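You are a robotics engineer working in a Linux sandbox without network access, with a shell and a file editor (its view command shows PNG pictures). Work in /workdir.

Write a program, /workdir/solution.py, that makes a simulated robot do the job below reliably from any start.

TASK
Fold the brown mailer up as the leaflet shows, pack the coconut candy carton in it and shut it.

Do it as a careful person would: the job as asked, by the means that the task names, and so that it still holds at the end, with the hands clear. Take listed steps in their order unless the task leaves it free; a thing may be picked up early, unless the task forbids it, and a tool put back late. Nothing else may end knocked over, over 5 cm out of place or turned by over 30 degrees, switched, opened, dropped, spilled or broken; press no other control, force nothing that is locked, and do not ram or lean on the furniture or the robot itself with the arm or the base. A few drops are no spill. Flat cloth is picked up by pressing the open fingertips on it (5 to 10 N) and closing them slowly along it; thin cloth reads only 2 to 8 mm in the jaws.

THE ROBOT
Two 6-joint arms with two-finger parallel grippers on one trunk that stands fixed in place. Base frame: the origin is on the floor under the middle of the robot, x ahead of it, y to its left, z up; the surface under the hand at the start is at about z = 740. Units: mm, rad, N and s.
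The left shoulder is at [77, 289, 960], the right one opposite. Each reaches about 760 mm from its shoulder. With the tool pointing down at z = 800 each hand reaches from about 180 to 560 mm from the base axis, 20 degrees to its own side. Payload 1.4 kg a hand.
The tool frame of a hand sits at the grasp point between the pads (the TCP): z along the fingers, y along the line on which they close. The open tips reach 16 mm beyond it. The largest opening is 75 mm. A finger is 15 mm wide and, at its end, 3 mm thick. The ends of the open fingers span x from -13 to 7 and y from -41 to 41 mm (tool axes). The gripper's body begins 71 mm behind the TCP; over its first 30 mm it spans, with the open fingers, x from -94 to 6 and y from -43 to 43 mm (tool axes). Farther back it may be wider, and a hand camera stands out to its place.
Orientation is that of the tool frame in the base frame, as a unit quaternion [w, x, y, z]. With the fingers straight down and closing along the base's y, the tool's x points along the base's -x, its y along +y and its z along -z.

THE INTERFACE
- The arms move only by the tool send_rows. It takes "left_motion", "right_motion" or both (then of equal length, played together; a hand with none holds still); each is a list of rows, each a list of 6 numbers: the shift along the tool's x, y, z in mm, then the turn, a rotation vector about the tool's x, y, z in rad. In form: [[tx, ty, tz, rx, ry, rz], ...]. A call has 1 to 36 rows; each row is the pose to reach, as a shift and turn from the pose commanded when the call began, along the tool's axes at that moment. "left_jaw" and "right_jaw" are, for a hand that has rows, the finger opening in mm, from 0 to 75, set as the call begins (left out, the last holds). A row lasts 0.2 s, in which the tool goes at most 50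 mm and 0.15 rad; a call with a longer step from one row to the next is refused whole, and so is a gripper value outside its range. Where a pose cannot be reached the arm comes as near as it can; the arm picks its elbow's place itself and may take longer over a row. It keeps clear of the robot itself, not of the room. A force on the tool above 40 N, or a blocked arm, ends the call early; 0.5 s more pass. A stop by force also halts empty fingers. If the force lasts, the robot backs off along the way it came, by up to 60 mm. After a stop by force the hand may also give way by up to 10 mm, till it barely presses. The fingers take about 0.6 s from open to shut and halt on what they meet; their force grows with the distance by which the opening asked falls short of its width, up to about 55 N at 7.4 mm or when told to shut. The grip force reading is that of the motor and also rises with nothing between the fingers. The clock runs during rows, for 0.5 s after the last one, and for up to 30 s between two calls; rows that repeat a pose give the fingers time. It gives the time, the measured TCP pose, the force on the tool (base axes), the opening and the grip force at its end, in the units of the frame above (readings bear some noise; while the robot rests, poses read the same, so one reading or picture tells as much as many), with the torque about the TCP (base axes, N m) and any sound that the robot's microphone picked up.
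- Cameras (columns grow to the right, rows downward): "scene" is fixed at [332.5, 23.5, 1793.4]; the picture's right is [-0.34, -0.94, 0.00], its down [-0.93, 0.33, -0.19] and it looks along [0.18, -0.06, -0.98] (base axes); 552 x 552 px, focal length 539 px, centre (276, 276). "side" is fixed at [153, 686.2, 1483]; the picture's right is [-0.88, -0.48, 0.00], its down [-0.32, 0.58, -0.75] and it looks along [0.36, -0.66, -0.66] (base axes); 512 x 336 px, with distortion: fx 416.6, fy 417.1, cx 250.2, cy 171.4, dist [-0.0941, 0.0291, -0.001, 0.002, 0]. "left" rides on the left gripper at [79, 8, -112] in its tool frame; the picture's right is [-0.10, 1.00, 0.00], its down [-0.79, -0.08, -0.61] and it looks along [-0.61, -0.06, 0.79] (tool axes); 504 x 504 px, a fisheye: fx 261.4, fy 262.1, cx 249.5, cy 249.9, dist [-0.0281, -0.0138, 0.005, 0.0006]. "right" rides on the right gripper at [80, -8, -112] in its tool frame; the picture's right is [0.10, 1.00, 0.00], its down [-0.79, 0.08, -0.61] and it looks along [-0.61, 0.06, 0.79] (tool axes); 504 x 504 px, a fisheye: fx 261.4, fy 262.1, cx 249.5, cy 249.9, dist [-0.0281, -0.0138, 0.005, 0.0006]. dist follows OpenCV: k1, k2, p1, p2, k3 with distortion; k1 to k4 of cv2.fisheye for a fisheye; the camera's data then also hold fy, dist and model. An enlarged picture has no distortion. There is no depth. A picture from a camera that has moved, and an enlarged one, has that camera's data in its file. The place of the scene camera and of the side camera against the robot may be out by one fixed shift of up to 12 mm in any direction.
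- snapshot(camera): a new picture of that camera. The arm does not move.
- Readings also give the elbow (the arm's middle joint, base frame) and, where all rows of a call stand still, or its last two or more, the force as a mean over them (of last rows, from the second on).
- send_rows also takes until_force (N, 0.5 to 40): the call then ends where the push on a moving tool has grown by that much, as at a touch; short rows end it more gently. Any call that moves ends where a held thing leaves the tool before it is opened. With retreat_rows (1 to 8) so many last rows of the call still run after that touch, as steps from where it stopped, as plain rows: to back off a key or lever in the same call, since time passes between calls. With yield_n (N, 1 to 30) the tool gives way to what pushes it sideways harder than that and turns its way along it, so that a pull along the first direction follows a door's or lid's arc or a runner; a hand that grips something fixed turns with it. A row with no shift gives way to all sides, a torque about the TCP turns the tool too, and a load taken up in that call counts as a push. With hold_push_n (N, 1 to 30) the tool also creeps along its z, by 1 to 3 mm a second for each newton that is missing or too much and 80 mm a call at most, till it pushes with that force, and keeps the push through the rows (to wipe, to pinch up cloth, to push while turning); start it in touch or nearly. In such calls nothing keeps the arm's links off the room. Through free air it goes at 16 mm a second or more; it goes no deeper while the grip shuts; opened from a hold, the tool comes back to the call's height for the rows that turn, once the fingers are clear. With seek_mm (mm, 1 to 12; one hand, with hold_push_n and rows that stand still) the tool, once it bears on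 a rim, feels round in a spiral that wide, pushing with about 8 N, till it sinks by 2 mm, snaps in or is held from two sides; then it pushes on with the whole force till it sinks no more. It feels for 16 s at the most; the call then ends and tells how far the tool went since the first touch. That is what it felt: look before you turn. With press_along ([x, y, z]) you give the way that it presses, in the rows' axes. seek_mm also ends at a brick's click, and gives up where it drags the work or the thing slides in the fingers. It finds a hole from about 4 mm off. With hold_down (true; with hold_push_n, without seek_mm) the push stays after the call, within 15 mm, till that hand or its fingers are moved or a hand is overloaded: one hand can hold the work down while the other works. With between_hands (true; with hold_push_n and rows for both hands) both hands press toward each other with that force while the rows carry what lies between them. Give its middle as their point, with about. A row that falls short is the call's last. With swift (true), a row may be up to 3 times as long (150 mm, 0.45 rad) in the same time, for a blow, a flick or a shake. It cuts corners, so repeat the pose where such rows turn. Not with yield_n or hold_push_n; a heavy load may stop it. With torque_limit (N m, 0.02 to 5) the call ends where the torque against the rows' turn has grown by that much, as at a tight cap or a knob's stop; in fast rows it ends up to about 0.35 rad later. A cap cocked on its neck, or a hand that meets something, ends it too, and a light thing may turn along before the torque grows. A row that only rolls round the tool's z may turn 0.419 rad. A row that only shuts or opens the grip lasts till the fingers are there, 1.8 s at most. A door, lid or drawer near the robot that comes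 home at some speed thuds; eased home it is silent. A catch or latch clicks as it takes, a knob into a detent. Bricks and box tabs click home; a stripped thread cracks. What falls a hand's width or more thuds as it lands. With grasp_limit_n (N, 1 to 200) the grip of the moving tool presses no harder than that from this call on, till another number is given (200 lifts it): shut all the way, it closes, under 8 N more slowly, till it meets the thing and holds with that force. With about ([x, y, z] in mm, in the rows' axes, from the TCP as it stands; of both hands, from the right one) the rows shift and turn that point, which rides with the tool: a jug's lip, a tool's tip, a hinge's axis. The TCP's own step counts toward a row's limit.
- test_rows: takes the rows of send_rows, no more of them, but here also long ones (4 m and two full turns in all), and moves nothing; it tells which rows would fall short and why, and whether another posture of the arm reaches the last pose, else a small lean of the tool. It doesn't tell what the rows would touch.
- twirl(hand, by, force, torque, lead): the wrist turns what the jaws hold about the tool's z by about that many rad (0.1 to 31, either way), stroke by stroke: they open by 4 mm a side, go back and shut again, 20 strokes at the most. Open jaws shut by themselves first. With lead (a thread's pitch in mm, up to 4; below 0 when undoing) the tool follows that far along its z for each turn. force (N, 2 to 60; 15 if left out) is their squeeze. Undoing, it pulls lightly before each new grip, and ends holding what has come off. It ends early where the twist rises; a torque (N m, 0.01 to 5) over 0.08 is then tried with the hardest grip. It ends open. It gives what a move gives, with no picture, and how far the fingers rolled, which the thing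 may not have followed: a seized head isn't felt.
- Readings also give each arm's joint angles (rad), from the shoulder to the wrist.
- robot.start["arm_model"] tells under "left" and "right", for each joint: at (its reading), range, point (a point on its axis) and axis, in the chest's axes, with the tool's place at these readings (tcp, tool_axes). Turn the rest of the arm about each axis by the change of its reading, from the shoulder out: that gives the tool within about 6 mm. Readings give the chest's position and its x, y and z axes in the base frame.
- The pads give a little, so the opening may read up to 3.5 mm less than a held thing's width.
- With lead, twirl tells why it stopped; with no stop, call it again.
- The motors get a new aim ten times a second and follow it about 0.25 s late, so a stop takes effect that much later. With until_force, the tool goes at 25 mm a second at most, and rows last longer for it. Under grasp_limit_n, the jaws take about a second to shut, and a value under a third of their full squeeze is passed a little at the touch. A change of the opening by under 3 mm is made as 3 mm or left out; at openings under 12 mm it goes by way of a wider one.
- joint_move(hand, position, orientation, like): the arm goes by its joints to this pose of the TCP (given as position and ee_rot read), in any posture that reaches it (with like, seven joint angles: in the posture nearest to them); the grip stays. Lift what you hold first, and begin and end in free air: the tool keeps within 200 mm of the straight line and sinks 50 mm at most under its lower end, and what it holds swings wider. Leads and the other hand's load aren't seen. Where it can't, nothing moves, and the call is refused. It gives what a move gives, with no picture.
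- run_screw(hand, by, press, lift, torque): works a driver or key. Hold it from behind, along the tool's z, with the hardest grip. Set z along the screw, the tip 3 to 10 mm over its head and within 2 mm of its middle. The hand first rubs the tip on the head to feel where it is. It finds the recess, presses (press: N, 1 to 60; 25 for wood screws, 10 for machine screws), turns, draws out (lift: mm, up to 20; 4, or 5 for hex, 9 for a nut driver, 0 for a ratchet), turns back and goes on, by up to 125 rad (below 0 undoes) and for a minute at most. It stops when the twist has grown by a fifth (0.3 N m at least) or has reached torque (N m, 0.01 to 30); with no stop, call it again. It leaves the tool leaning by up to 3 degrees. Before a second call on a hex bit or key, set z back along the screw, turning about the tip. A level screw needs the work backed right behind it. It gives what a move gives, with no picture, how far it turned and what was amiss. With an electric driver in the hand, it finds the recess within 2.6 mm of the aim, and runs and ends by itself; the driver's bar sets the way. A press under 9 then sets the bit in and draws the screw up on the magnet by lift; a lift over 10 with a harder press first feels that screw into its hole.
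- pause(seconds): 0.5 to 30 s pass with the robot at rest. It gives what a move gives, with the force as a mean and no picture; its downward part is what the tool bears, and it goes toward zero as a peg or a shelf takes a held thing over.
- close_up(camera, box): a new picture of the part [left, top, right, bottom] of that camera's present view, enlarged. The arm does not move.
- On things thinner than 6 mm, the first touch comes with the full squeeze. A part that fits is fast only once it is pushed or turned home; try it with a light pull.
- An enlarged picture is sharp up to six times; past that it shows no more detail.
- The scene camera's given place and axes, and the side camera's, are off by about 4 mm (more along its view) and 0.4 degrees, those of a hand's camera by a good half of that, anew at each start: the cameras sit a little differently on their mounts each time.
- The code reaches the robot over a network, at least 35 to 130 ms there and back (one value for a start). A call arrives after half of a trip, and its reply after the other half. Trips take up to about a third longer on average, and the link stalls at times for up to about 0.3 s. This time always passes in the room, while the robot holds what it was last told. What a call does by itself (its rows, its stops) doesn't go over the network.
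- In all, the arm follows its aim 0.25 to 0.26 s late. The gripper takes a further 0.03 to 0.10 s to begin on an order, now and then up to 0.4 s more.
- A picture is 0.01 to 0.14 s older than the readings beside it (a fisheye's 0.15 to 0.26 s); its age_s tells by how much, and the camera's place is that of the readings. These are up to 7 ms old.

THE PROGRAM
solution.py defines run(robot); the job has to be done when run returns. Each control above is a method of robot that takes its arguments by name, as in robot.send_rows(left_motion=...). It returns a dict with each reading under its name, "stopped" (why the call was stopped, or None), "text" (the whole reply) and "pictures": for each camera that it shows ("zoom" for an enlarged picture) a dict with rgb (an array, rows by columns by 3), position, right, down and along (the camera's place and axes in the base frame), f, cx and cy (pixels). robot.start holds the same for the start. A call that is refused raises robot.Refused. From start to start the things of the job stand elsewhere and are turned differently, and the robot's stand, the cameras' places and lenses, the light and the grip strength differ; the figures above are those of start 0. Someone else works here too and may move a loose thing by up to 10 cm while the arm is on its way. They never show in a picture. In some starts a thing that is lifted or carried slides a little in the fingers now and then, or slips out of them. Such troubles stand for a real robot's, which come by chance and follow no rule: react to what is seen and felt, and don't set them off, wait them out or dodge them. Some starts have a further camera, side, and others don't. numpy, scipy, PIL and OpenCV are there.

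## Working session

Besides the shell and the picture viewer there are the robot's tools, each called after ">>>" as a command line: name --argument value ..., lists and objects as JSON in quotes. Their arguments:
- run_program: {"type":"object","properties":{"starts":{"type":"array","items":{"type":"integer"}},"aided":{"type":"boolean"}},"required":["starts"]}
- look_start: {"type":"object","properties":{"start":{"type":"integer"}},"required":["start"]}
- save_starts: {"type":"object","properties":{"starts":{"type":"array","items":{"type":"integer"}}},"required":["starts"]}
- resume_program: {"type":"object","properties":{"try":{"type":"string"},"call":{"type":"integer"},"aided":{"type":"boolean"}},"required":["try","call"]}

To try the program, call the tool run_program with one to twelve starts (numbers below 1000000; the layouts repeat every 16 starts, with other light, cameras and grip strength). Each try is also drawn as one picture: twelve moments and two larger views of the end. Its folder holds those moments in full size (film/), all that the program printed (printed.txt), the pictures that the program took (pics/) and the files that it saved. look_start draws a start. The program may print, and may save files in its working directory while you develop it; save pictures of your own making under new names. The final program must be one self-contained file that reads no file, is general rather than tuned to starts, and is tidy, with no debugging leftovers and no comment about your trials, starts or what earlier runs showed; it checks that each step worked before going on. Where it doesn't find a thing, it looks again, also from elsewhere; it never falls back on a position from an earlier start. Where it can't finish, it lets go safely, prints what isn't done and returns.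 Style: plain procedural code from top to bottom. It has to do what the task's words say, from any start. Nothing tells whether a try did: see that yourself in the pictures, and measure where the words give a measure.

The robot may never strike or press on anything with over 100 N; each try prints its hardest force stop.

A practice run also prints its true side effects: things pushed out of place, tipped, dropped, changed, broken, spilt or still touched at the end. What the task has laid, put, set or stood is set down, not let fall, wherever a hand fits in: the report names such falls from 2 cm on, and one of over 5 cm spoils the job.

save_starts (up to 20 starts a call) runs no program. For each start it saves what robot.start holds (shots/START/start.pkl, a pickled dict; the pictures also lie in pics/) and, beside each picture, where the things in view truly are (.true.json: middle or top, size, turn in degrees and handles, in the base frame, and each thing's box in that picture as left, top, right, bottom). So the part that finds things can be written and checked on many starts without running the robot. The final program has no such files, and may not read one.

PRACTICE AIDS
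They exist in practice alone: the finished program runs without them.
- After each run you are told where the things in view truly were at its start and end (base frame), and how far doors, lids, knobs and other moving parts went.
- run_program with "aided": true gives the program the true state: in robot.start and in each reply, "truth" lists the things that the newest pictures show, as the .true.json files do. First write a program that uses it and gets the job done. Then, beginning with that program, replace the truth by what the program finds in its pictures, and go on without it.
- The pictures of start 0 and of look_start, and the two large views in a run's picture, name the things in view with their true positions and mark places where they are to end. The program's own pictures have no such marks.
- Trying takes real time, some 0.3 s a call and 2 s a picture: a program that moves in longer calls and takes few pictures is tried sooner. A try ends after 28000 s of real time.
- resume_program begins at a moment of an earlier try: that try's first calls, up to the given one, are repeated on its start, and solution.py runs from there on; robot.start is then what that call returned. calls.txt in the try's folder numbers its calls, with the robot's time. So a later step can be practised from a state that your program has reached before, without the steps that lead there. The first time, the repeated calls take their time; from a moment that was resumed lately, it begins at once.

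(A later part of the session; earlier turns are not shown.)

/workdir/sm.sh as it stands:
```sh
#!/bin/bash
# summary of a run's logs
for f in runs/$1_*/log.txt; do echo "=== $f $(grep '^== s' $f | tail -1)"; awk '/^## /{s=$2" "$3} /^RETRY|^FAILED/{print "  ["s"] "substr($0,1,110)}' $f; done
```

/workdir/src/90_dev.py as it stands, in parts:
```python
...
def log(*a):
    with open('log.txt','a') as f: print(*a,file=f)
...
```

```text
truly, parts that move: brown mailer left outer wall turns from 90 (shut) to 0 (open) degrees: -0 at the start, -0 to -0 on the way, -0 at the end; brown mailer left wall top turns from 90 (shut) to 0 (open) degrees: 0 at the start, 0 to 0 on the way, 0 at the end; brown mailer left inner wall turns from 90 (shut) to 0 (open) degrees: 0 at the start, 0 to 0 on the way, 0 at the end; brown mailer left front ear turns from 90 (shut) to 0 (open) degrees: -0 at the start, -0 to -0 on the way, -0 at the end; brown mailer left back ear turns from 90 (shut) to 0 (open) degrees: 0 at the start, 0 to 0 on the way, 0 at the end; brown mailer front wall turns from 90 (shut) to 0 (open) degrees: 0 at the start, 0 to 0 on the way, 0 at the end; brown mailer back wall turns from 90 (shut) to 0 (open) degrees: -0 at the start, -0 to -0 on the way, -0 at the end; brown mailer left lid wing turns from 90 (shut) to 0 (open) degrees: 0 at the start, 0 to 0 on the way, 0 at the end
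stopped: the mailer was not seen
not done: lay the flat mailer in reach, measure its place, lift the front wall, fold the back wall up, fold the front wall up, fold the right ears in, fold the left ears in, stand the left wall up, stand the right wall up, lock the right wall, lock the left wall, pack the carton, fold the tuck, fold the right wing, fold the left wing, shut the lid

start 222: the program ran to its end; ended at 1095 s after 751 calls; force stops 0; side effects: none; picture: runs/064_start222/film.png
truly, at the start (base frame, mm): brown mailer middle [420.0, 320.0, 741.0], turned -98.0 degrees; coconut candy carton middle [710.0, 30.0, 756.0], turned -115.0 degrees; brown mailer inside top [424.0, 320.0, 743.0], turned -98.0 degrees; brown mailer front wall middle [334.0, 332.0, 741.0], turned to 0.0 degrees (shut 90.0, open 0.0); brown mailer left front ear middle [350.0, 447.0, 741.0], turned to -0.0 degrees (shut 90.0, open 0.0); brown mailer left outer wall middle [437.0, 442.0, 741.0], turned to -0.0 degrees (shut 90.0, open 0.0); brown mailer left wall top middle [441.0, 474.0, 741.0], turned to 0.0 degrees (shut 90.0, open 0.0); brown mailer right front ear middle [319.0, 217.0, 741.0], turned to -0.0 degrees (shut 90.0, open 0.0); brown mailer left inner wall middle [445.0, 505.0, 741.0], turned to 0.0 degrees (shut 90.0, open 0.0); brown mailer back wall middle [508.0, 308.0, 741.0], turned to -0.0 degrees (shut 90.0, open 0.0); brown mailer left back ear middle [522.0, 424.0, 741.0], turned to 0.0 degrees (shut 90.0, open 0.0); brown mailer right outer wall middle [404.0, 199.0, 741.0], turned to -0.0 degrees (shut 90.0, open 0.0); brown mailer right wall top middle [400.0, 167.0, 741.0], turned to 0.0 degrees (shut 90.0, open 0.0);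 brown mailer right back ear middle [491.0, 194.0, 741.0], turned to 0.0 degrees (shut 90.0, open 0.0); brown mailer right inner wall middle [396.0, 135.0, 741.0], turned to 0.0 degrees (shut 90.0, open 0.0); brown mailer lid middle [593.0, 297.0, 741.0], turned to -0.0 degrees (shut 90.0, open 0.0)
truly, at the end (base frame, mm): brown mailer middle [437.0, -28.0, 741.0], turned -89.0 degrees; coconut candy carton middle [433.0, -32.0, 759.0], turned -90.0 degrees; brown mailer inside top [441.0, -28.0, 743.0], turned -89.0 degrees; brown mailer left wall top middle [436.0, 62.0, 799.0], turned to 93.9 degrees (shut 90.0, open 0.0); brown mailer left front ear middle [402.0, 62.0, 769.0], turned to 89.5 degrees (shut 90.0, open 0.0); brown mailer left outer wall middle [436.0, 65.0, 771.0], turned to 89.5 degrees (shut 90.0, open 0.0); brown mailer left inner wall middle [436.0, 58.0, 771.0], turned to 85.4 degrees (shut 90.0, open 0.0); brown mailer left lid wing middle [436.0, 51.0, 776.0], turned to 99.0 degrees (shut 90.0, open 0.0); brown mailer left back ear middle [468.0, 62.0, 769.0], turned to 89.5 degrees (shut 90.0, open 0.0)
truly, parts that move: brown mailer front wall turns from 90 (shut) to 0 (open) degrees: 0 at the start, 0 to 148 on the way, 89.4 at the end; brown mailer left front ear turns from 90 (shut) to 0 (open) degrees: -0 at the start, -32.3 to 156.9 on the way, 89.5 at the end; brown mailer left outer wall turns from 90 (shut) to 0 (open) degrees: -0 at the start, -0 to 90.5 on the way, 89.5 at the end; brown mailer left wall top turns from 90 (shut) to 0 (open) degrees: 0 at the start, 0 to 98.7 on the way, 93.9 at the end; brown mailer right front ear turns from 90 (shut) to 0 (open) degrees: -0 at the start, -32.3 to 166.2 on the way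, 89.5 at the end; brown mailer left inner wall turns from 90 (shut) to 0 (open) degrees: 0 at the start, 0 to 99.3 on the way, 85.4 at the end; brown mailer back wall turns from 90 (shut) to 0 (open) degrees: -0 at the start, -0.4 to 144.3 on the way, 90.8 at the end; brown mailer left back ear turns from 90 (shut) to 0 (open) degrees: 0 at the start, -22.1 to 152.8 on the way, 89.5 at the end
done: the mailer is folded, packed and shut

start 211: the program ran to its end; ended at 1006 s after 691 calls; force stops 0; side effects: none; picture: runs/064_start211/film.png
truly, at the start (base frame, mm): brown mailer middle [446.0, 87.0, 741.0], turned -94.0 degrees; coconut candy carton middle [486.0, -180.0, 756.0], turned -126.0 degrees; brown mailer inside top [450.0, 87.0, 743.0], turned -94.0 degrees; brown mailer left front ear middle [367.0, 208.0, 741.0], turned to -0.0 degrees (shut 90.0, open 0.0); brown mailer front wall middle [358.0, 93.0, 741.0], turned to 0.0 degrees (shut 90.0, open 0.0); brown mailer left outer wall middle [454.0, 209.0, 741.0], turned to -0.0 degrees (shut 90.0, open 0.0); brown mailer left wall top middle [456.0, 241.0, 741.0], turned to 0.0 degrees (shut 90.0, open 0.0); brown mailer left inner wall middle [458.0, 273.0, 741.0], turned to 0.0 degrees (shut 90.0, open 0.0); brown mailer left back ear middle [540.0, 197.0, 741.0], turned to 0.0 degrees (shut 90.0, open 0.0); brown mailer right front ear middle [352.0, -23.0, 741.0], turned to -0.0 degrees (shut 90.0, open 0.0); brown mailer back wall middle [534.0, 81.0, 741.0], turned to -0.0 degrees (shut 90.0, open 0.0); brown mailer right outer wall middle [438.0, -35.0, 741.0], turned to -0.0 degrees (shut 90.0, open 0.0); brown mailer right wall top middle [436.0, -68.0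, 741.0], turned to 0.0 degrees (shut 90.0, open 0.0); cross pin middle [611.0, -454.0, 754.0], turned -90.0 degrees; brown mailer right back ear middle [525.0, -35.0, 741.0], turned to 0.0 degrees (shut 90.0, open 0.0); cross pin middle [611.0, -418.0, 754.0], turned -90.0 degrees
truly, at the end (base frame, mm): brown mailer middle [435.0, -26.0, 741.0], turned -87.0 degrees; brown mailer inside top [439.0, -26.0, 743.0], turned -87.0 degrees; brown mailer right wall top middle [439.0, -116.0, 799.0], turned to 93.9 degrees (shut 90.0, open 0.0); brown mailer right front ear middle [406.0, -118.0, 769.0], turned to 89.5 degrees (shut 90.0, open 0.0); brown mailer right outer wall middle [439.0, -119.0, 771.0], turned to 89.5 degrees (shut 90.0, open 0.0); brown mailer right inner wall middle [439.0, -112.0, 771.0], turned to 85.4 degrees (shut 90.0, open 0.0); brown mailer right lid wing middle [439.0, -104.0, 776.0], turned to 99.3 degrees (shut 90.0, open 0.0); cross pin middle [611.0, -382.0, 754.0], turned -90.0 degrees; cross pin middle [611.0, -418.0, 754.0], turned -90.0 degrees; cross pin middle [611.0, -346.0, 754.0], turned -90.0 degrees; cross pin middle [611.0, -454.0, 754.0], turned -90.0 degrees; brown mailer right back ear middle [472.0, -114.0, 769.0], turned to 89.5 degrees (shut 90.0, open 0.0); pin rest middle [610.0, -400.0, 749.0], turned -90.0 degrees; brown mailer left wall top middle [430.0, 64.0, 799.0], turned to 93.0 degrees (shut 90.0, open 0.0); brown mailer left front ear middle [397.0, 62.0, 769.0], turned to 89.5 degrees (shut 90.0, open 0.0); brown mailer left outer wall middle [430.0, 67.0, 771.0], turned to 89.5 degrees (shut 90.0, open 0.0)
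truly, parts that move: brown mailer left front ear turns from 90 (shut) to 0 (open) degrees: -0 at the start, -27.9 to 159.6 on the way, 89.5 at the end; brown mailer front wall turns from 90 (shut) to 0 (open) degrees: 0 at the start, 0 to 146.8 on the way, 89.4 at the end; brown mailer left outer wall turns from 90 (shut) to 0 (open) degrees: -0 at the start, -0.7 to 90.5 on the way, 89.5 at the end; brown mailer left wall top turns from 90 (shut) to 0 (open) degrees: 0 at the start, 0 to 99.6 on the way, 93 at the end; brown mailer left inner wall turns from 90 (shut) to 0 (open) degrees: 0 at the start, 0 to 99.4 on the way, 86.3 at the end; brown mailer left back ear turns from 90 (shut) to 0 (open) degrees: 0 at the start, -21.6 to 147.8 on the way, 89.5 at the end; brown mailer right front ear turns from 90 (shut) to 0 (open) degrees: -0 at the start, -27.9 to 156.6 on the way, 89.5 at the end; brown mailer back wall turns from 90 (shut) to 0 (open) degrees: -0 at the start, -0.3 to 144.1 on the way, 91.2 at the end
done: the mailer is folded, packed and shut

start 212: the program ran to its end; ended at 932 s after 647 calls; force stops 0; side effects: none; picture: runs/064_start212/film.png
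truly, at the start (base frame, mm): brown mailer middle [486.0, 28.0, 741.0], turned 13.0 degrees; coconut candy carton middle [567.0, -205.0, 756.0], turned -117.0 degrees; brown mailer inside top [485.0, 32.0, 743.0], turned 13.0 degrees; brown mailer left back ear middle [353.0, 85.0, 741.0], turned to 0.0 degrees (shut 90.0, open 0.0); brown mailer left lid wing middle [344.0, 175.0, 741.0], turned to 0.0 degrees (shut 90.0, open 0.0); brown mailer left wall top middle [335.0, -8.0, 741.0], turned to 0.0 degrees (shut 90.0, open 0.0); brown mailer left outer wall middle [367.0, -1.0, 741.0], turned to -0.0 degrees (shut 90.0, open 0.0); brown mailer left inner wall middle [304.0, -16.0, 741.0], turned to 0.0 degrees (shut 90.0, open 0.0); brown mailer lid middle [445.0, 198.0, 741.0], turned to -0.0 degrees (shut 90.0, open 0.0); brown mailer back wall middle [465.0, 114.0, 741.0], turned to -0.0 degrees (shut 90.0, open 0.0); brown mailer tuck flap middle [426.0, 278.0, 741.0], turned to -0.0 degrees (shut 90.0, open 0.0); brown mailer left front ear middle [393.0, -83.0, 741.0], turned to -0.0 degrees (shut 90.0, open 0.0); brown mailer right lid wing middle [545.0, 223.0, 741.0], turned to 0.0 degrees (shut 90.0, open 0.0); cross pin middle [561.0, -404.0, 754.0], turned -90.0 degrees; brown mailer front wall middle [506.0, -57.0, 741.0], turned to 0.0 degrees (shut 90.0, open 0.0); brown mailer right back ear middle [579.0, 139.0, 741.0], turned to 0.0 degrees (shut 90.0, open 0.0)
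truly, at the end (base frame, mm): brown mailer middle [443.0, -38.0, 741.0], turned -89.0 degrees; coconut candy carton middle [442.0, -42.0, 759.0], turned -90.0 degrees; brown mailer inside top [447.0, -38.0, 743.0], turned -89.0 degrees; cross pin middle [561.0, -404.0, 754.0], turned -90.0 degrees; cross pin middle [561.0, -368.0, 754.0], turned -90.0 degrees; cross pin middle [561.0, -332.0, 754.0], turned -90.0 degrees; cross pin middle [561.0, -296.0, 754.0], turned -90.0 degrees; brown mailer right wall top middle [445.0, -128.0, 799.0], turned to 93.6 degrees (shut 90.0, open 0.0); brown mailer right front ear middle [411.0, -128.0, 770.0], turned to 89.5 degrees (shut 90.0, open 0.0); pin rest middle [560.0, -350.0, 749.0], turned -90.0 degrees; brown mailer right outer wall middle [445.0, -131.0, 771.0], turned to 89.5 degrees (shut 90.0, open 0.0); brown mailer right inner wall middle [445.0, -124.0, 771.0], turned to 85.7 degrees (shut 90.0, open 0.0); brown mailer right lid wing middle [445.0, -116.0, 776.0], turned to 99.2 degrees (shut 90.0, open 0.0); brown mailer right back ear middle [477.0, -127.0, 769.0], turned to 89.5 degrees (shut 90.0, open 0.0); brown mailer left wall top middle [442.0, 53.0, 799.0], turned to 93.6 degrees (shut 90.0, open 0.0); brown mailer left front ear middle [409.0, 52.0, 770.0], turned to 89.5 degrees (shut 90.0, open 0.0)
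truly, parts that move: brown mailer left back ear turns from 90 (shut) to 0 (open) degrees: 0 at the start, -23.1 to 151.3 on the way, 89.5 at the end; brown mailer left lid wing turns from 90 (shut) to 0 (open) degrees: 0 at the start, -0.2 to 172 on the way, 99.3 at the end; brown mailer left wall top turns from 90 (shut) to 0 (open) degrees: 0 at the start, 0 to 98.7 on the way, 93.6 at the end; brown mailer left outer wall turns from 90 (shut) to 0 (open) degrees: -0 at the start, -0 to 90.5 on the way, 89.5 at the end; brown mailer left inner wall turns from 90 (shut) to 0 (open) degrees: 0 at the start, 0 to 105.8 on the way, 85.7 at the end; brown mailer lid turns from 90 (shut) to 0 (open) degrees: -0 at the start, -35.5 to 91.5 on the way, 91.5 at the end; brown mailer back wall turns from 90 (shut) to 0 (open) degrees: -0 at the start, -0.4 to 144.7 on the way, 90.8 at the end; brown mailer tuck flap turns from 90 (shut) to 0 (open) degrees: -0 at the start, -1.3 to 116.4 on the way, 88 at the end
done: the mailer is folded, packed and shut

start 215: the program ran to its end; ended at 1021 s after 703 calls; force stops 0; side effects: none; picture: runs/064_start215/film.png
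truly, at the start (base frame, mm): brown mailer middle [473.0, 204.0, 741.0], turned -88.0 degrees; coconut candy carton middle [409.0, -76.0, 756.0], turned -88.0 degrees; brown mailer inside top [477.0, 204.0, 743.0], turned -88.0 degrees; brown mailer front wall middle [386.0, 200.0, 741.0], turned to 0.0 degrees (shut 90.0, open 0.0); brown mailer right front ear middle [392.0, 84.0, 741.0], turned to -0.0 degrees (shut 90.0, open 0.0); brown mailer left front ear middle [382.0, 316.0, 741.0], turned to -0.0 degrees (shut 90.0, open 0.0); cross pin middle [611.0, -354.0, 754.0], turned -90.0 degrees; brown mailer right outer wall middle [478.0, 82.0, 741.0], turned to -0.0 degrees (shut 90.0, open 0.0); cross pin middle [611.0, -318.0, 754.0], turned -90.0 degrees; brown mailer left outer wall middle [468.0, 326.0, 741.0], turned to -0.0 degrees (shut 90.0, open 0.0); brown mailer right wall top middle [480.0, 49.0, 741.0], turned to 0.0 degrees (shut 90.0, open 0.0); cross pin middle [611.0, -282.0, 754.0], turned -90.0 degrees; brown mailer left wall top middle [467.0, 359.0, 741.0], turned to 0.0 degrees (shut 90.0, open 0.0); cross pin middle [611.0, -246.0, 754.0], turned -90.0 degrees; pin rest middle [610.0, -300.0, 749.0], turned -90.0 degrees; brown mailer right inner wall middle [481.0, 17.0, 741.0], turned to 0.0 degrees (shut 90.0, open 0.0)
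truly, at the end (base frame, mm): brown mailer middle [430.0, -33.0, 741.0], turned -88.0 degrees; coconut candy carton middle [429.0, -35.0, 759.0], turned -89.0 degrees; brown mailer inside top [434.0, -33.0, 743.0], turned -88.0 degrees; brown mailer right front ear middle [399.0, -124.0, 770.0], turned to 89.5 degrees (shut 90.0, open 0.0); brown mailer right wall top middle [432.0, -123.0, 799.0], turned to 93.7 degrees (shut 90.0, open 0.0); brown mailer right outer wall middle [433.0, -127.0, 771.0], turned to 89.5 degrees (shut 90.0, open 0.0); brown mailer right inner wall middle [432.0, -120.0, 771.0], turned to 85.6 degrees (shut 90.0, open 0.0); brown mailer right lid wing middle [432.0, -112.0, 776.0], turned to 99.2 degrees (shut 90.0, open 0.0); brown mailer right back ear middle [465.0, -122.0, 769.0], turned to 89.5 degrees (shut 90.0, open 0.0); cross pin middle [611.0, -354.0, 754.0], turned -90.0 degrees; cross pin middle [611.0, -318.0, 754.0], turned -90.0 degrees; brown mailer left wall top middle [427.0, 57.0, 799.0], turned to 93.8 degrees (shut 90.0, open 0.0); cross pin middle [611.0, -282.0, 754.0], turned -90.0 degrees; brown mailer left front ear middle [393.0, 56.0, 770.0], turned to 89.5 degrees (shut 90.0, open 0.0); brown mailer left outer wall middle [427.0, 60.0, 771.0], turned to 89.5 degrees (shut 90.0, open 0.0); cross pin middle [611.0, -246.0, 754.0], turned -90.0 degrees
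truly, parts that move: brown mailer front wall turns from 90 (shut) to 0 (open) degrees: 0 at the start, -0.1 to 146 on the way, 89.3 at the end; brown mailer right front ear turns from 90 (shut) to 0 (open) degrees: -0 at the start, -26.8 to 156 on the way, 89.5 at the end; brown mailer left front ear turns from 90 (shut) to 0 (open) degrees: -0 at the start, -26.8 to 153.5 on the way, 89.5 at the end; brown mailer right outer wall turns from 90 (shut) to 0 (open) degrees: -0 at the start, -0 to 90.5 on the way, 89.5 at the end; brown mailer left outer wall turns from 90 (shut) to 0 (open) degrees: -0 at the start, -0.7 to 90.5 on the way, 89.5 at the end; brown mailer right wall top turns from 90 (shut) to 0 (open) degrees: 0 at the start, 0 to 98.6 on the way, 93.7 at the end; brown mailer left wall top turns from 90 (shut) to 0 (open) degrees: 0 at the start, 0 to 99.6 on the way, 93.8 at the end; brown mailer right inner wall turns from 90 (shut) to 0 (open) degrees: 0 at the start, 0 to 99 on the way, 85.6 at the end
done: the mailer is folded, packed and shut

start 217: the program ran to its end; ended at 1006 s after 679 calls; force stops 0; side effects: none; picture: runs/064_start217/film.png
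truly, at the start (base frame, mm): brown mailer middle [439.0, 176.0, 741.0], turned -51.0 degrees; coconut candy carton middle [478.0, -54.0, 756.0], turned 17.0 degrees; brown mailer inside top [442.0, 178.0, 743.0], turned -51.0 degrees; brown mailer left front ear middle [298.0, 211.0, 741.0], turned to -0.0 degrees (shut 90.0, open 0.0); brown mailer left outer wall middle [361.0, 271.0, 741.0], turned to -0.0 degrees (shut 90.0, open 0.0); brown mailer left wall top middle [341.0, 296.0, 741.0], turned to 0.0 degrees (shut 90.0, open 0.0); brown mailer left inner wall middle [321.0, 320.0, 741.0], turned to 0.0 degrees (shut 90.0, open 0.0); brown mailer front wall middle [371.0, 120.0, 741.0], turned to 0.0 degrees (shut 90.0, open 0.0); cross pin middle [561.0, -354.0, 754.0], turned -90.0 degrees; brown mailer left back ear middle [433.0, 320.0, 741.0], turned to 0.0 degrees (shut 90.0, open 0.0); cross pin middle [561.0, -318.0, 754.0], turned -90.0 degrees; brown mailer back wall middle [507.0, 231.0, 741.0], turned to -0.0 degrees (shut 90.0, open 0.0); cross pin middle [561.0, -282.0, 754.0], turned -90.0 degrees; pin rest middle [560.0, -300.0, 749.0], turned -90.0 degrees; brown mailer right front ear middle [445.0, 31.0, 741.0], turned to -0.0 degrees (shut 90.0, open 0.0); cross pin middle [561.0, -246.0, 754.0], turned -90.0 degrees
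truly, at the end (base frame, mm): brown mailer middle [444.0, -35.0, 741.0], turned -90.0 degrees; coconut candy carton middle [445.0, -38.0, 759.0], turned 89.0 degrees; brown mailer inside top [448.0, -35.0, 743.0], turned -90.0 degrees; cross pin middle [561.0, -354.0, 754.0], turned -90.0 degrees; cross pin middle [561.0, -318.0, 754.0], turned -90.0 degrees; brown mailer right wall top middle [445.0, -125.0, 799.0], turned to 91.4 degrees (shut 90.0, open 0.0); brown mailer right front ear middle [411.0, -125.0, 770.0], turned to 89.5 degrees (shut 90.0, open 0.0); cross pin middle [561.0, -282.0, 754.0], turned -90.0 degrees; brown mailer right outer wall middle [445.0, -129.0, 771.0], turned to 89.5 degrees (shut 90.0, open 0.0); pin rest middle [560.0, -300.0, 749.0], turned -90.0 degrees; cross pin middle [561.0, -246.0, 754.0], turned -90.0 degrees; brown mailer right inner wall middle [445.0, -121.0, 771.0], turned to 87.9 degrees (shut 90.0, open 0.0); brown mailer right lid wing middle [445.0, -114.0, 776.0], turned to 99.1 degrees (shut 90.0, open 0.0); brown mailer right back ear middle [477.0, -125.0, 769.0], turned to 89.5 degrees (shut 90.0, open 0.0); brown mailer left wall top middle [444.0, 55.0, 800.0], turned to 86.0 degrees (shut 90.0, open 0.0); brown mailer left front ear middle [411.0, 55.0, 770.0], turned to 89.5 degrees (shut 90.0, open 0.0)
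truly, parts that move: brown mailer left front ear turns from 90 (shut) to 0 (open) degrees: -0 at the start, -26.8 to 155.3 on the way, 89.5 at the end; brown mailer left outer wall turns from 90 (shut) to 0 (open) degrees: -0 at the start, -0 to 90.4 on the way, 89.5 at the end; brown mailer left wall top turns from 90 (shut) to 0 (open) degrees: 0 at the start, 0 to 98.4 on the way, 86 at the end; brown mailer left inner wall turns from 90 (shut) to 0 (open) degrees: 0 at the start, 0 to 98.5 on the way, 93.3 at the end; brown mailer front wall turns from 90 (shut) to 0 (open) degrees: 0 at the start, 0 to 146 on the way, 89.3 at the end; brown mailer left back ear turns from 90 (shut) to 0 (open) degrees: 0 at the start, -19.8 to 145.3 on the way, 89.5 at the end; brown mailer back wall turns from 90 (shut) to 0 (open) degrees: -0 at the start, -0.3 to 143.4 on the way, 91.3 at the end; brown mailer right front ear turns from 90 (shut) to 0 (open) degrees: -0 at the start, -26.8 to 159.7 on the way, 89.5 at the end
done: the mailer is folded, packed and shut

start 219: the program ran to its end; ended at 1019 s after 711 calls; force stops 0; side effects: none; picture: runs/064_start219/film.png
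truly, at the start (base frame, mm): brown mailer middle [443.0, 19.0, 741.0], turned -85.0 degrees; coconut candy carton middle [644.0, -161.0, 756.0], turned 1.0 degrees; brown mailer inside top [447.0, 19.0, 743.0], turned -85.0 degrees; brown mailer left front ear middle [346.0, 126.0, 741.0], turned to -0.0 degrees (shut 90.0, open 0.0); brown mailer right front ear middle [367.0, -105.0, 741.0], turned to -0.0 degrees (shut 90.0, open 0.0); brown mailer front wall middle [355.0, 11.0, 741.0], turned to -0.0 degrees (shut 90.0, open 0.0); brown mailer left outer wall middle [432.0, 141.0, 741.0], turned to -0.0 degrees (shut 90.0, open 0.0); brown mailer right wall top middle [456.0, -136.0, 741.0], turned to 0.0 degrees (shut 90.0, open 0.0); brown mailer right outer wall middle [454.0, -103.0, 741.0], turned to -0.0 degrees (shut 90.0, open 0.0); brown mailer right inner wall middle [459.0, -167.0, 741.0], turned to 0.0 degrees (shut 90.0, open 0.0); brown mailer left wall top middle [429.0, 173.0, 741.0], turned to 0.0 degrees (shut 90.0, open 0.0); brown mailer left inner wall middle [426.0, 204.0, 741.0], turned to 0.0 degrees (shut 90.0, open 0.0); brown mailer right back ear middle [539.0, -89.0, 741.0], turned to 0.0 degrees (shut 90.0, open 0.0); brown mailer left back ear middle [519.0, 142.0, 741.0], turned to 0.0 degrees (shut 90.0, open 0.0); brown mailer back wall middle [530.0, 26.0, 741.0], turned to -0.0 degrees (shut 90.0, open 0.0); brown mailer right lid wing middle [627.0, -69.0, 741.0], turned to 0.0 degrees (shut 90.0, open 0.0)
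truly, at the end (base frame, mm): brown mailer middle [443.0, -39.0, 741.0], turned -90.0 degrees; coconut candy carton middle [438.0, -46.0, 759.0], turned 90.0 degrees; brown mailer inside top [447.0, -39.0, 743.0], turned -90.0 degrees; brown mailer right wall top middle [443.0, -129.0, 799.0], turned to 93.6 degrees (shut 90.0, open 0.0); brown mailer right front ear middle [410.0, -129.0, 769.0], turned to 89.5 degrees (shut 90.0, open 0.0); brown mailer right outer wall middle [443.0, -132.0, 771.0], turned to 89.5 degrees (shut 90.0, open 0.0); brown mailer right inner wall middle [443.0, -125.0, 771.0], turned to 85.7 degrees (shut 90.0, open 0.0); brown mailer right lid wing middle [444.0, -117.0, 776.0], turned to 98.8 degrees (shut 90.0, open 0.0); brown mailer right back ear middle [476.0, -129.0, 769.0], turned to 89.5 degrees (shut 90.0, open 0.0); brown mailer left wall top middle [443.0, 51.0, 799.0], turned to 91.9 degrees (shut 90.0, open 0.0); brown mailer left front ear middle [409.0, 51.0, 769.0], turned to 89.5 degrees (shut 90.0, open 0.0); brown mailer front wall middle [384.0, -39.0, 770.0], turned to 89.4 degrees (shut 90.0, open 0.0); brown mailer left outer wall middle [443.0, 55.0, 771.0], turned to 89.5 degrees (shut 90.0, open 0.0); brown mailer tuck flap middle [387.0, -39.0, 769.0], turned to 88.0 degrees (shut 90.0, open 0.0); cross pin middle [661.0, -396.0, 754.0], turned -90.0 degrees; cross pin middle [661.0, -432.0, 754.0], turned -90.0 degrees
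truly, parts that move: brown mailer left front ear turns from 90 (shut) to 0 (open) degrees: -0 at the start, -23.6 to 157.4 on the way, 89.5 at the end; brown mailer right front ear turns from 90 (shut) to 0 (open) degrees: -0 at the start, -23.6 to 165 on the way, 89.5 at the end; brown mailer front wall turns from 90 (shut) to 0 (open) degrees: -0 at the start, -0 to 144.9 on the way, 89.4 at the end; brown mailer left outer wall turns from 90 (shut) to 0 (open) degrees: -0 at the start, -0.8 to 90.5 on the way, 89.5 at the end; brown mailer right wall top turns from 90 (shut) to 0 (open) degrees: 0 at the start, -0.1 to 98.3 on the way, 93.6 at the end; brown mailer right outer wall turns from 90 (shut) to 0 (open) degrees: -0 at the start, -0 to 90.6 on the way, 89.5 at the end; brown mailer right inner wall turns from 90 (shut) to 0 (open) degrees: 0 at the start, 0 to 100.9 on the way, 85.7 at the end; brown mailer left wall top turns from 90 (shut) to 0 (open) degrees: 0 at the start, 0 to 98.9 on the way, 91.9 at the end
done: the mailer is folded, packed and shut

start 216: the program ran to its end; ended at 905 s after 570 calls; force stops 1, the hardest at 40 N; side effects: none; picture: runs/064_start216/film.png
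truly, at the start (base frame, mm): brown mailer middle [402.0, 228.0, 741.0], turned -104.0 degrees; coconut candy carton middle [464.0, -8.0, 756.0], turned -40.0 degrees; brown mailer inside top [406.0, 227.0, 743.0], turned -104.0 degrees; brown mailer left front ear middle [347.0, 362.0, 741.0], turned to -0.0 degrees (shut 90.0, open 0.0); brown mailer left wall top middle [441.0, 378.0, 741.0], turned to 0.0 degrees (shut 90.0, open 0.0); brown mailer left outer wall middle [433.0, 347.0, 741.0], turned to -0.0 degrees (shut 90.0, open 0.0); brown mailer left inner wall middle [449.0, 409.0, 741.0], turned to 0.0 degrees (shut 90.0, open 0.0); brown mailer front wall middle [317.0, 250.0, 741.0], turned to 0.0 degrees (shut 90.0, open 0.0); brown mailer left back ear middle [515.0, 319.0, 741.0], turned to 0.0 degrees (shut 90.0, open 0.0); brown mailer back wall middle [487.0, 206.0, 741.0], turned to -0.0 degrees (shut 90.0, open 0.0); cross pin middle [561.0, -304.0, 754.0], turned -90.0 degrees; cross pin middle [561.0, -268.0, 754.0], turned -90.0 degrees; brown mailer right front ear middle [289.0, 137.0, 741.0], turned to -0.0 degrees (shut 90.0, open 0.0); cross pin middle [561.0, -232.0, 754.0], turned -90.0 degrees; brown mailer left lid wing middle [598.0, 284.0, 741.0], turned to 0.0 degrees (shut 90.0, open 0.0); pin rest middle [560.0, -250.0, 749.0], turned -90.0 degrees
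truly, at the end (base frame, mm): brown mailer middle [431.0, 7.0, 741.0], turned -91.0 degrees; coconut candy carton middle [351.0, -434.0, 756.0], turned 180.0 degrees; brown mailer inside top [435.0, 7.0, 743.0], turned -91.0 degrees; brown mailer left inner wall middle [435.0, 162.0, 812.0], turned to 1.3 degrees (shut 90.0, open 0.0); brown mailer left wall top middle [434.0, 141.0, 787.0], turned to 1.2 degrees (shut 90.0, open 0.0); cross pin middle [566.0, -325.0, 754.0], turned -80.0 degrees; cross pin middle [559.0, -290.0, 754.0], turned -80.0 degrees; brown mailer right wall top middle [428.0, -142.0, 764.0], turned to 52.6 degrees (shut 90.0, open 0.0); brown mailer right inner wall middle [428.0, -123.0, 787.0], turned to 63.4 degrees (shut 90.0, open 0.0); cross pin middle [553.0, -254.0, 754.0], turned -80.0 degrees; brown mailer left front ear middle [399.0, 99.0, 770.0], turned to 87.1 degrees (shut 90.0, open 0.0); brown mailer left outer wall middle [434.0, 120.0, 763.0], turned to 48.0 degrees (shut 90.0, open 0.0); cross pin middle [543.0, -220.0, 754.0], turned -79.0 degrees; brown mailer left lid wing middle [513.0, 109.0, 856.0], turned to 0.0 degrees (shut 90.0, open 0.0); pin rest middle [555.0, -273.0, 749.0], turned -79.0 degrees; brown mailer right outer wall middle [429.0, -114.0, 751.0], turned to 18.9 degrees (shut 90.0, open 0.0)
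truly, parts that move: brown mailer left front ear turns from 90 (shut) to 0 (open) degrees: -0 at the start, -29 to 156.5 on the way, 87.1 at the end; brown mailer left wall top turns from 90 (shut) to 0 (open) degrees: 0 at the start, -0.1 to 7.3 on the way, 1.2 at the end; brown mailer left outer wall turns from 90 (shut) to 0 (open) degrees: -0 at the start, -0 to 90.4 on the way, 48 at the end; brown mailer left inner wall turns from 90 (shut) to 0 (open) degrees: 0 at the start, 0 to 6.4 on the way, 1.3 at the end; brown mailer front wall turns from 90 (shut) to 0 (open) degrees: 0 at the start, 0 to 147.2 on the way, 87.1 at the end; brown mailer left back ear turns from 90 (shut) to 0 (open) degrees: 0 at the start, -18.3 to 151.2 on the way, 87.1 at the end; brown mailer back wall turns from 90 (shut) to 0 (open) degrees: -0 at the start, -0.3 to 142.9 on the way, 79.7 at the end; brown mailer right front ear turns from 90 (shut) to 0 (open) degrees: -0 at the start, -29 to 155.8 on the way, 89.9 at the end
stopped: the right inner wall would not roll in
not done: lock the right wall, lock the left wall, pack the carton, fold the tuck, fold the right wing, fold the left wing, shut the lid
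```

```bash
cd /workdir
./sm.sh 064; grep -h "restart\|short by" runs/064_*/log.txt | cut -c1-130 | sort | uniq -c | sort -rn | head
```

```text
=== runs/064_start124/log.txt == s18 call 703 t 998
  [10 stand_side] RETRY Failed the left side wall would not come up
=== runs/064_start127/log.txt == s11 call 454 t 677
  [12 lock_side] RETRY Failed the right inner wall would not lock
  [12 lock_side] RETRY Failed the right inner wall would not roll in
  [12 lock_side] RETRY Failed the right inner wall would not roll in
  [12 lock_side] RETRY Failed the right inner wall would not roll in
  [12 lock_side] FAILED the right inner wall would not roll in 558 {'name': 'coconut candy carton', 'centre': [367.0, -425.0, 7
=== runs/064_start15/log.txt == s2 call 66 t 108
  [3 place_blank] RETRY Stopped the mailer was not seen
  [3 place_blank] RETRY Stopped the mailer was not seen
  [3 place_blank] RETRY Stopped the mailer was not seen
  [3 place_blank] RETRY Stopped the mailer was not seen
  [3 place_blank] FAILED the mailer was not seen 144 {'name': 'coconut candy carton', 'centre': [369.0, -425.0, 756.0], 'size': 
=== runs/064_start211/log.txt == s18 call 690 t 1001
=== runs/064_start212/log.txt == s18 call 646 t 928
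=== runs/064_start215/log.txt == s18 call 702 t 1017
=== runs/064_start216/log.txt == s11 call 466 t 747
  [3 place_blank] RETRY Stopped a move ended early: stopped in row 8 (right hand): the force on the tool passed its limit at 40 
  [12 lock_side] RETRY Failed the right inner wall would not lock
  [12 lock_side] RETRY Failed the right inner wall would not roll in
  [12 lock_side] RETRY Failed the right inner wall would not roll in
  [12 lock_side] RETRY Failed the right inner wall would not roll in
  [12 lock_side] FAILED the right inner wall would not roll in 560 {'name': 'coconut candy carton', 'centre': [351.0, -434.0, 7
=== runs/064_start217/log.txt == s18 call 678 t 1002
=== runs/064_start219/log.txt == s18 call 710 t 1014
=== runs/064_start222/log.txt == s18 call 750 t 1089
  [7 fold_front] RETRY Stopped the front wall would not stay up
      4   restart stopped in row 4 (right hand): the held thing left the tool; the commanded pose is now the measured one
      1   restart stopped in row 3 (right hand): the held thing left the tool; the commanded pose is now the measured one
      1   restart stopped in row 1 (right hand): the held thing left the tool; the commanded pose is now the measured one
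```

```bash
cd /workdir && for s in 127 216; do echo "#### $s"; awk '/^## 11/,/FAILED/' runs/064_start$s/log.txt | cut -c1-170 | head -34; done; echo "#### 15"; awk '/^## 3/,/FAILED/' runs/064_start15/log.txt | cut -c1-150 | head -12; echo "### 217"; awk '/^## 12/,/^## 13/' runs/064_start217/log.txt | cut -c1-170
```

```text
#### 127
## 11 stand_side ('right',)
look411 0.30 [err 0.6 -0.2 0.3 back 70/69] r 216,-69,159.5 F0,5,-0 front=83 Rfe=77 453,1,741 -89
grip 2.4 l -45,-60,30.2 F-1,-6,2 front=90 Louter=48 452,2,742 -89
look425 0.32 [err -0.2 -1.2 0.4 back 70/69] r 216,-69,159.3 F2,5,1  450,5,742 -90
look429 0.33 [err -0.5 -1.5 0.4 back 70/69 Rfe 81/77 Rbe 89/86 Router 2/0] r 217,-67,159.4 F1,4,1  
behind r 116,-30,24.2 F-1,3,-2  450,6,742 -90
pushed 37 159.4 r 58,-41,27.6 F1,3,1 Rfe=157 
held r 57,-44,27.0 F-0,3,1 Rfe=161 
look441 0.32 [err 1.0 -0.1 0.3 back 70/69 Rfe 94/96] r 218,-68,159.3 F-1,3,0 Rfe=96 449,6,742 -90
tilted l -54,-58,34.8 F2,4,-2  450,16,749 -88 tilt 4
under r 196,3,11.5 F4,5,-4 Router=8 Rtop=4 Rinner=3 453,13,742 -88
held r 82,3,100.2 F2,-6,1 Router=89 Rtop=6 Rinner=6 Rbe=89 
look454 0.31 [err 0.5 -1.8 -0.0 back 70/69 Rbe 91/86 Router 49/48] r 217,-66,160.3 F2,4,1 Router=48 Rtop=1 Rinner=1 Rbe=86 
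== s11 call 454 t 677
## 12 lock_side ('right',)
look461 0.32 [err 0.2 -0.9 -0.2 back 84/84 Rfe 100/96 Rbe 92/86] r 214,-71,160.0 F2,4,1 back=84 lid=1 Rwing=1 453,12,742 -88
roll r 81,-1,58.8 F-0,0,3 Router=90 Rtop=80 Rinner=12 Rbe=90 453,13,741 -88
down r 82,-1,47.6 F0,1,6 Rtop=90 Rinner=19 453,12,741 -88
astride r 84,-0,22.2 F7,-4,4 Rfe=94 back=86 Rtop=85 Rinner=78 Rbe=93 453,13,741 -88
pinch 11.1 34.3 r 88,-5,15.6 F2,-3,24 Rfe=90 Rtop=70 Rinner=110 Rbe=90 
open r 81,5,85.9 F1,0,-1 Rinner=109 453,13,742 -88
look476 0.32 [err 2.9 -0.1 0.5 back 86/86 Rfe 104/90 Router 93/90 Rtop 84/70 Rinner 89/109] r 214,-73,159.8 F-1,-1,-3  
seated r 82,-5,52.4 F-0,1,16 Router=84 Rinner=58 Rbe=89 453,13,741 -88
seated r 83,-6,53.1 F-1,4,17 Router=51 back=85 Rtop=50 Rinner=69 Rbe=86 
seated r 82,-2,53.5 F-1,3,16  
look494 0.28 [err 1.3 0.1 0.4 back 84/84 Rfe 99/89 Router 51/51 Rtop 61/51 Rinner 115/64] r 213,-77,158.2 F-2,4,1 Rinner=64 453,13,742 -88
RETRY Failed the right inner wall would not lock
roll r 92,-13,51.7 F2,0,3 Router=46 Rtop=53 
down r 103,-14,38.7 F1,-0,5 Router=31 Rtop=59 Rinner=65 Rbe=80 453,13,741 -88
  restart stopped in row 3 (right hand): the held thing left the tool; the commanded pose is now the measured one
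astride r 109,-8,21.3 F7,-5,5 Rfe=75 Router=1 Rtop=98 Rinner=44 Rbe=86 453,14,741 -88
pinch 26.5 30.5 r 110,-10,17.2 F1,-2,23 Rfe=74 Router=-1 back=84 Rtop=109 Rinner=31 453,14,742 -88
open r 85,9,86.1 F1,0,-0 Rfe=87 Router=18 Rtop=62 Rinner=39 
look511 0.29 [err 0.8 -0.3 0.5 back 84/84 Rfe 91/87 Rbe 91/86 Router 18/18 Rtop 91/60 Rinner 111/38] r 213,-75,156.7 F0,2,-2 Rtop=60 Rinner=38 
#### 216
## 11 stand_side ('right',)
look435 0.32 [err 0.4 -0.2 0.4 back 71/70] r 217,-67,159.2 F2,3,1 front=87 Rfe=79 442,-9,741 -91
grip 2.3 l -46,-60,28.4 F-2,-6,2 front=90 442,-9,742 -91
look448 0.33 [err 0.6 -1.2 0.2 back 70/70] r 215,-68,159.7 F3,4,1  441,-7,742 -91
look452 0.33 [err 1.0 -1.3 1.1 back 70/70 Louter 55/49 Rfe 83/79 Rbe 94/90 Router 3/1] r 216,-69,158.9 F-0,4,1  441,-7,742 -92
tilted l -56,-60,34.9 F2,4,-2  440,1,751 -90 tilt 5
under r 195,1,12.0 F2,5,-3 Router=9 Rtop=4 Rinner=4 442,-3,742 -91
held r 83,-0,98.8 F1,-5,1 Rfe=89 Router=88 Rtop=12 Rinner=5 
look466 0.31 [err 0.7 -0.6 0.7 back 71/71 Router 52/47] r 215,-69,161.8 F2,4,1 Router=47 Rtop=6 Rinner=1 
== s11 call 466 t 747
## 12 lock_side ('right',)
look473 0.31 [err 0.5 -0.8 0.7 back 85/84 Rbe 94/90 Router 52/47] r 215,-72,161.0 F3,4,1 back=84 Rwing=1 lid=1 
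roll r 82,-1,59.2 F1,1,4 Rfe=90 Router=90 Rtop=82 Rinner=12 442,-3,741 -91
down r 85,-1,47.2 F-0,0,6 Rtop=90 Rinner=25 
astride r 82,1,22.5 F6,-4,4 back=86 Rbe=92 Rtop=99 Rinner=58 
pinch 11.3 26.9 r 90,-3,17.0 F2,-2,26 Rbe=90 Rtop=71 Rinner=110 443,-2,741 -90
open r 79,6,86.8 F1,-0,-1 Rtop=70 Rinner=109 443,-2,742 -90
look488 0.34 [err 2.1 -1.2 0.1 back 87/86 Rfe 95/90 Rbe 95/90 Router 92/90 Rtop 79/70 Rinner 87/109] r 215,-72,158.4 F-2,0,-4  
seated r 82,-3,55.7 F0,0,18 back=85 Router=85 Rbe=89 Rtop=75 Rinner=57 443,-2,741 -90
seated r 81,1,58.1 F-1,-1,20 back=84 Router=52 Rbe=88 Rtop=48 Rinner=71 
seated r 81,1,58.4 F-1,1,17 Router=51 Rbe=89 Rtop=50 Rinner=70 
look505 0.28 [err 1.3 -0.7 -0.1 back 85/84 Router 52/51 Rinner 122/64] r 214,-73,159.2 F-0,5,-0 Rinner=64 443,-2,742 -90
RETRY Failed the right inner wall would not lock
roll r 91,-12,53.6 F2,-2,5 Router=45 Rbe=86 Rtop=56 443,-2,741 -90
down r 103,-13,39.5 F1,0,5 Router=29 Rbe=77 Rtop=60 
astride r 81,-2,17.7 F4,-5,1 Rfe=92 Router=13 Rbe=92 Rtop=80 Rinner=91 443,-2,742 -90
pinch 4.8 34.4 r 90,-11,7.5 F3,-1,24 Rfe=90 Router=15 Rbe=90 Rtop=82 Rinner=100 443,-2,741 -90
open r 81,8,84.9 F1,0,-2 Router=19 Rtop=53 Rinner=64 443,-2,742 -90
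look518 0.29 [err 0.7 -1.4 0.1 back 84/83 Rbe 95/90 Router 19/19 Rinner 127/64] r 213,-72,160.4 F-1,1,-4 back=83 
look522 0.36 [err 1.0 -1.0 0.2 back 84/83 Rbe 95/90 Router 22/19 Rtop 46/53 Rinner 71/64] r 213,-72,159.8 F1,4,-0  
RETRY Failed the right inner wall would not roll in
roll r 89,-13,49.9 F1,-1,3 Router=18 Rtop=56 Rinner=69 
down r 93,-12,37.1 F1,1,4 Router=9 Rtop=62 Rinner=76 
astride r 80,-3,17.7 F4,-6,2 Rfe=92 Router=13 Rbe=92 Rtop=78 Rinner=93 
#### 15
## 3 place_blank ()
look72 0.19 [err 0.7 -0.2 0.0 ] l -549,30,213.9 F-0,2,-1  
look75 0.20 [err 0.7 -0.2 0.0 ] l -549,30,214.4 F0,2,-1  
look78 0.20 [err 0.6 -0.2 0.0 ] l -549,30,214.4 F0,1,-1  
RETRY Stopped the mailer was not seen
look94 0.20 [err 0.6 -0.2 0.0 ] l -547,27,210.4 F-0,-0,0  
look97 0.20 [err 0.6 -0.2 0.0 ] l -547,27,210.4 F-1,-1,0  
look100 0.20 [err 0.6 -0.2 0.0 ] l -547,27,210.4 F-1,-0,-1  
RETRY Stopped the mailer was not seen
look116 0.20 [err 0.7 -0.2 0.0 ] l -547,28,209.9 F-1,1,1  
look119 0.20 [err 0.6 -0.2 0.0 ] l -547,28,209.9 F0,1,-0  
look122 0.20 [err 0.6 -0.2 0.0 ] l -547,28,209.9 F-1,1,0  
### 217
## 12 lock_side ('right',)
look434 0.29 [err 0.0 -1.1 -0.0 back 86/84 Rbe 93/86] r 216,-72,159.6 F1,4,1 Louter=48 back=84 Rwing=2 lid=1 
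roll r 83,-1,58.7 F1,1,4 Router=90 Rtop=83 Rinner=12 Rbe=90 447,5,741 -89
down r 85,-0,47.3 F1,1,6 Rtop=90 Rinner=25 
astride r 82,1,21.2 F6,-3,2 back=86 Rtop=99 Rinner=60 
   HEARD 443 ['heard: click, click']
pinch 10.8 34.4 r 89,-4,13.8 F3,-2,25 Rtop=81 Rinner=100 447,6,741 -89
open r 83,4,83.9 F0,-0,-1 Rinner=98 447,6,742 -89
look449 0.26 [err 2.3 -1.3 0.2 back 89/87 Rbe 115/90 Router 93/90 Rtop 96/81] r 215,-75,156.7 F-2,-0,-3 back=87 
seated r 81,-4,55.1 F-0,1,16 Rtop=90 Rinner=89 447,6,741 -89
look459 0.30 [err 0.9 -0.8 0.2 back 89/88 Rfe 100/90 Rbe 101/90 Router 91/90 Rtop 86/92] r 214,-78,157.6 F-0,5,1 Rtop=92 Rinner=88 447,6,742 -89
== s12 call 459 t 716
## 13 lock_side ('left',)
```

```bash
cd /workdir && python - <<'E'
import glob,re
for f in sorted(glob.glob('runs/06[14]_*/log.txt')):
    st={}; out=[]; on=False
    for l in open(f):
        for k,v in re.findall(r'(\w+)=(-?\d+)',l): st[k]=int(v)
        if l.startswith('## '):
            if on: print(f[5:17].replace('_start','/'),' '.join(out))
            on='lock_side' in l; h='R' if 'right' in l else 'L'; out=[h,'ears%d,%d'%(st.get(h+'fe',0),st.get(h+'be',0))]
        if not on: continue
        w=l.split()
        if 'RETRY' in l: print(f[5:17].replace('_start','/'),' '.join(out),'RETRY'); on=False
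        if 'HEARD' in l: out.append('c'*l.count('click'))
        if w and w[0] in('astride','pinch','seated'):
            p=[x for x in w if re.match(r'-?\d+,-?\d+,[\d.]+$',x)][0]
            out.append('%s[%s%s %d/%d]'%(w[0][0],(w[1]+' ' if w[0]=='pinch' else ''),p,st[h+'top'],st[h+'inner']))
E
```

```text
061/112 R ears90,87 a[83,1,23.7 98/60] cc p[11.5 93,-3,16.6 82/98] s[82,-3,54.7 95/85]
061/112 L ears91,89 a[-82,3,24.4 99/60] cc p[11.5 -88,-2,17.4 80/100] s[-83,-7,53.8 92/87]
061/113 R ears97,90 a[83,1,24.3 98/60] p[10.9 86,-3,18.2 74/107] cc s[82,-5,54.7 92/88]
061/113 L ears91,88 a[-81,2,23.7 98/59] cc p[10.5 -87,-3,16.1 81/99] s[-83,-5,55.1 89/90]
061/114 R ears94,86 a[83,0,22.8 98/59] cc p[10.8 87,-4,15.7 80/100] s[82,-7,52.6 90/90]
061/114 L ears92,88 a[-79,1,21.8 99/59] cc p[10.8 -87,-4,11.7 81/100] s[-83,-1,55.1 95/85]
061/117 R ears90,85 a[82,-0,20.8 98/59] p[10.9 92,-5,14.0 73/107] cc s[82,-5,54.9 90/90]
061/117 L ears92,88 a[-80,2,23.3 99/57] cc p[10.9 -88,-2,16.9 81/100] s[-81,-8,55.0 93/86]
061/120 R ears95,87 a[82,2,23.0 98/59] cc p[11.3 90,-2,17.0 82/98] s[81,-5,55.1 95/86]
061/120 L ears91,87 a[-81,0,22.3 100/57] cc p[11.5 -90,-6,15.0 83/98] s[-80,-5,53.4 95/85]
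061/122 R ears98,91 a[82,1,23.0 98/58] p[10.5 88,-4,13.2 77/103] cc s[81,-4,55.2 95/86]
061/122 L ears88,87 a[-78,2,23.5 98/58] cc p[9.7 -83,-5,5.9 82/98] s[-82,-2,53.0 88/91]
061/127 R ears96,88 a[82,2,24.3 99/57] p[11.1 89,-3,18.5 72/108] cc s[82,-5,53.6 83/96]
061/127 L ears91,89 a[-80,1,23.8 98/59] cc p[10.8 -85,-3,16.6 80/101] s[-81,-2,54.6 89/90]
064/124 R ears90,88 a[83,2,24.2 99/58] cc p[11.1 90,-3,16.9 80/100] s[80,-4,53.7 92/87]
064/124 L ears92,88 a[-82,-0,23.0 99/59] cc p[10.9 -88,-5,17.1 81/99] s[-83,-2,53.8 88/91]
064/127 R ears96,86 a[84,-0,22.2 85/78] p[11.1 88,-5,15.6 70/110] s[82,-5,52.4 70/58] s[83,-6,53.1 50/69] s[82,-2,53.5 50/69] RETRY
064/211 R ears90,86 a[81,-1,21.9 99/59] cc p[11.3 88,-6,12.1 82/99] s[80,-1,54.8 95/86]
064/211 L ears92,85 a[-80,3,22.4 100/58] cc p[11.3 -88,-1,17.1 81/99] s[-80,-6,55.1 94/86]
064/212 R ears90,89 a[82,1,23.0 99/58] p[11.0 90,-3,18.6 74/106] cc s[81,-5,54.2 93/87]
064/212 L ears91,87 a[-81,-1,21.2 99/60] p[10.8 -86,-5,16.5 74/106] cc s[-82,-5,53.5 95/86]
064/215 R ears90,86 a[81,1,23.4 99/58] cc p[11.2 91,-3,14.5 81/99] s[81,-5,54.7 95/86]
064/215 L ears89,89 a[-81,2,23.4 100/56] cc p[10.9 -89,-3,14.0 82/99] s[-81,-3,54.8 95/86]
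064/216 R ears89,90 a[82,1,22.5 99/58] p[11.3 90,-3,17.0 71/110] s[82,-3,55.7 75/57] s[81,1,58.1 48/71] s[81,1,58.4 50/70] RETRY
064/217 R ears90,86 a[82,1,21.2 99/60] cc p[10.8 89,-4,13.8 81/100] s[81,-4,55.1 90/89]
064/217 L ears90,84 a[-80,1,22.3 98/59] cc p[10.1 -86,-5,16.1 82/98] s[-81,-5,55.5 86/94]
064/219 R ears98,86 a[82,2,23.8 98/60] cc p[10.9 90,-3,17.3 80/101] s[81,-6,54.3 95/86]
064/219 L ears91,89 a[-82,1,22.8 99/58] cc p[11.6 -89,-2,15.8 82/99] s[-81,-3,53.8 91/88]
064/222 R ears98,90 a[81,1,22.8 98/60] cc p[10.4 87,-5,15.8 81/100] s[81,-2,55.9 95/86]
064/222 L ears91,88 a[-80,2,22.8 88/72] cc p[10.6 -86,-2,16.4 81/99] s[-83,-3,55.1 95/85]
```

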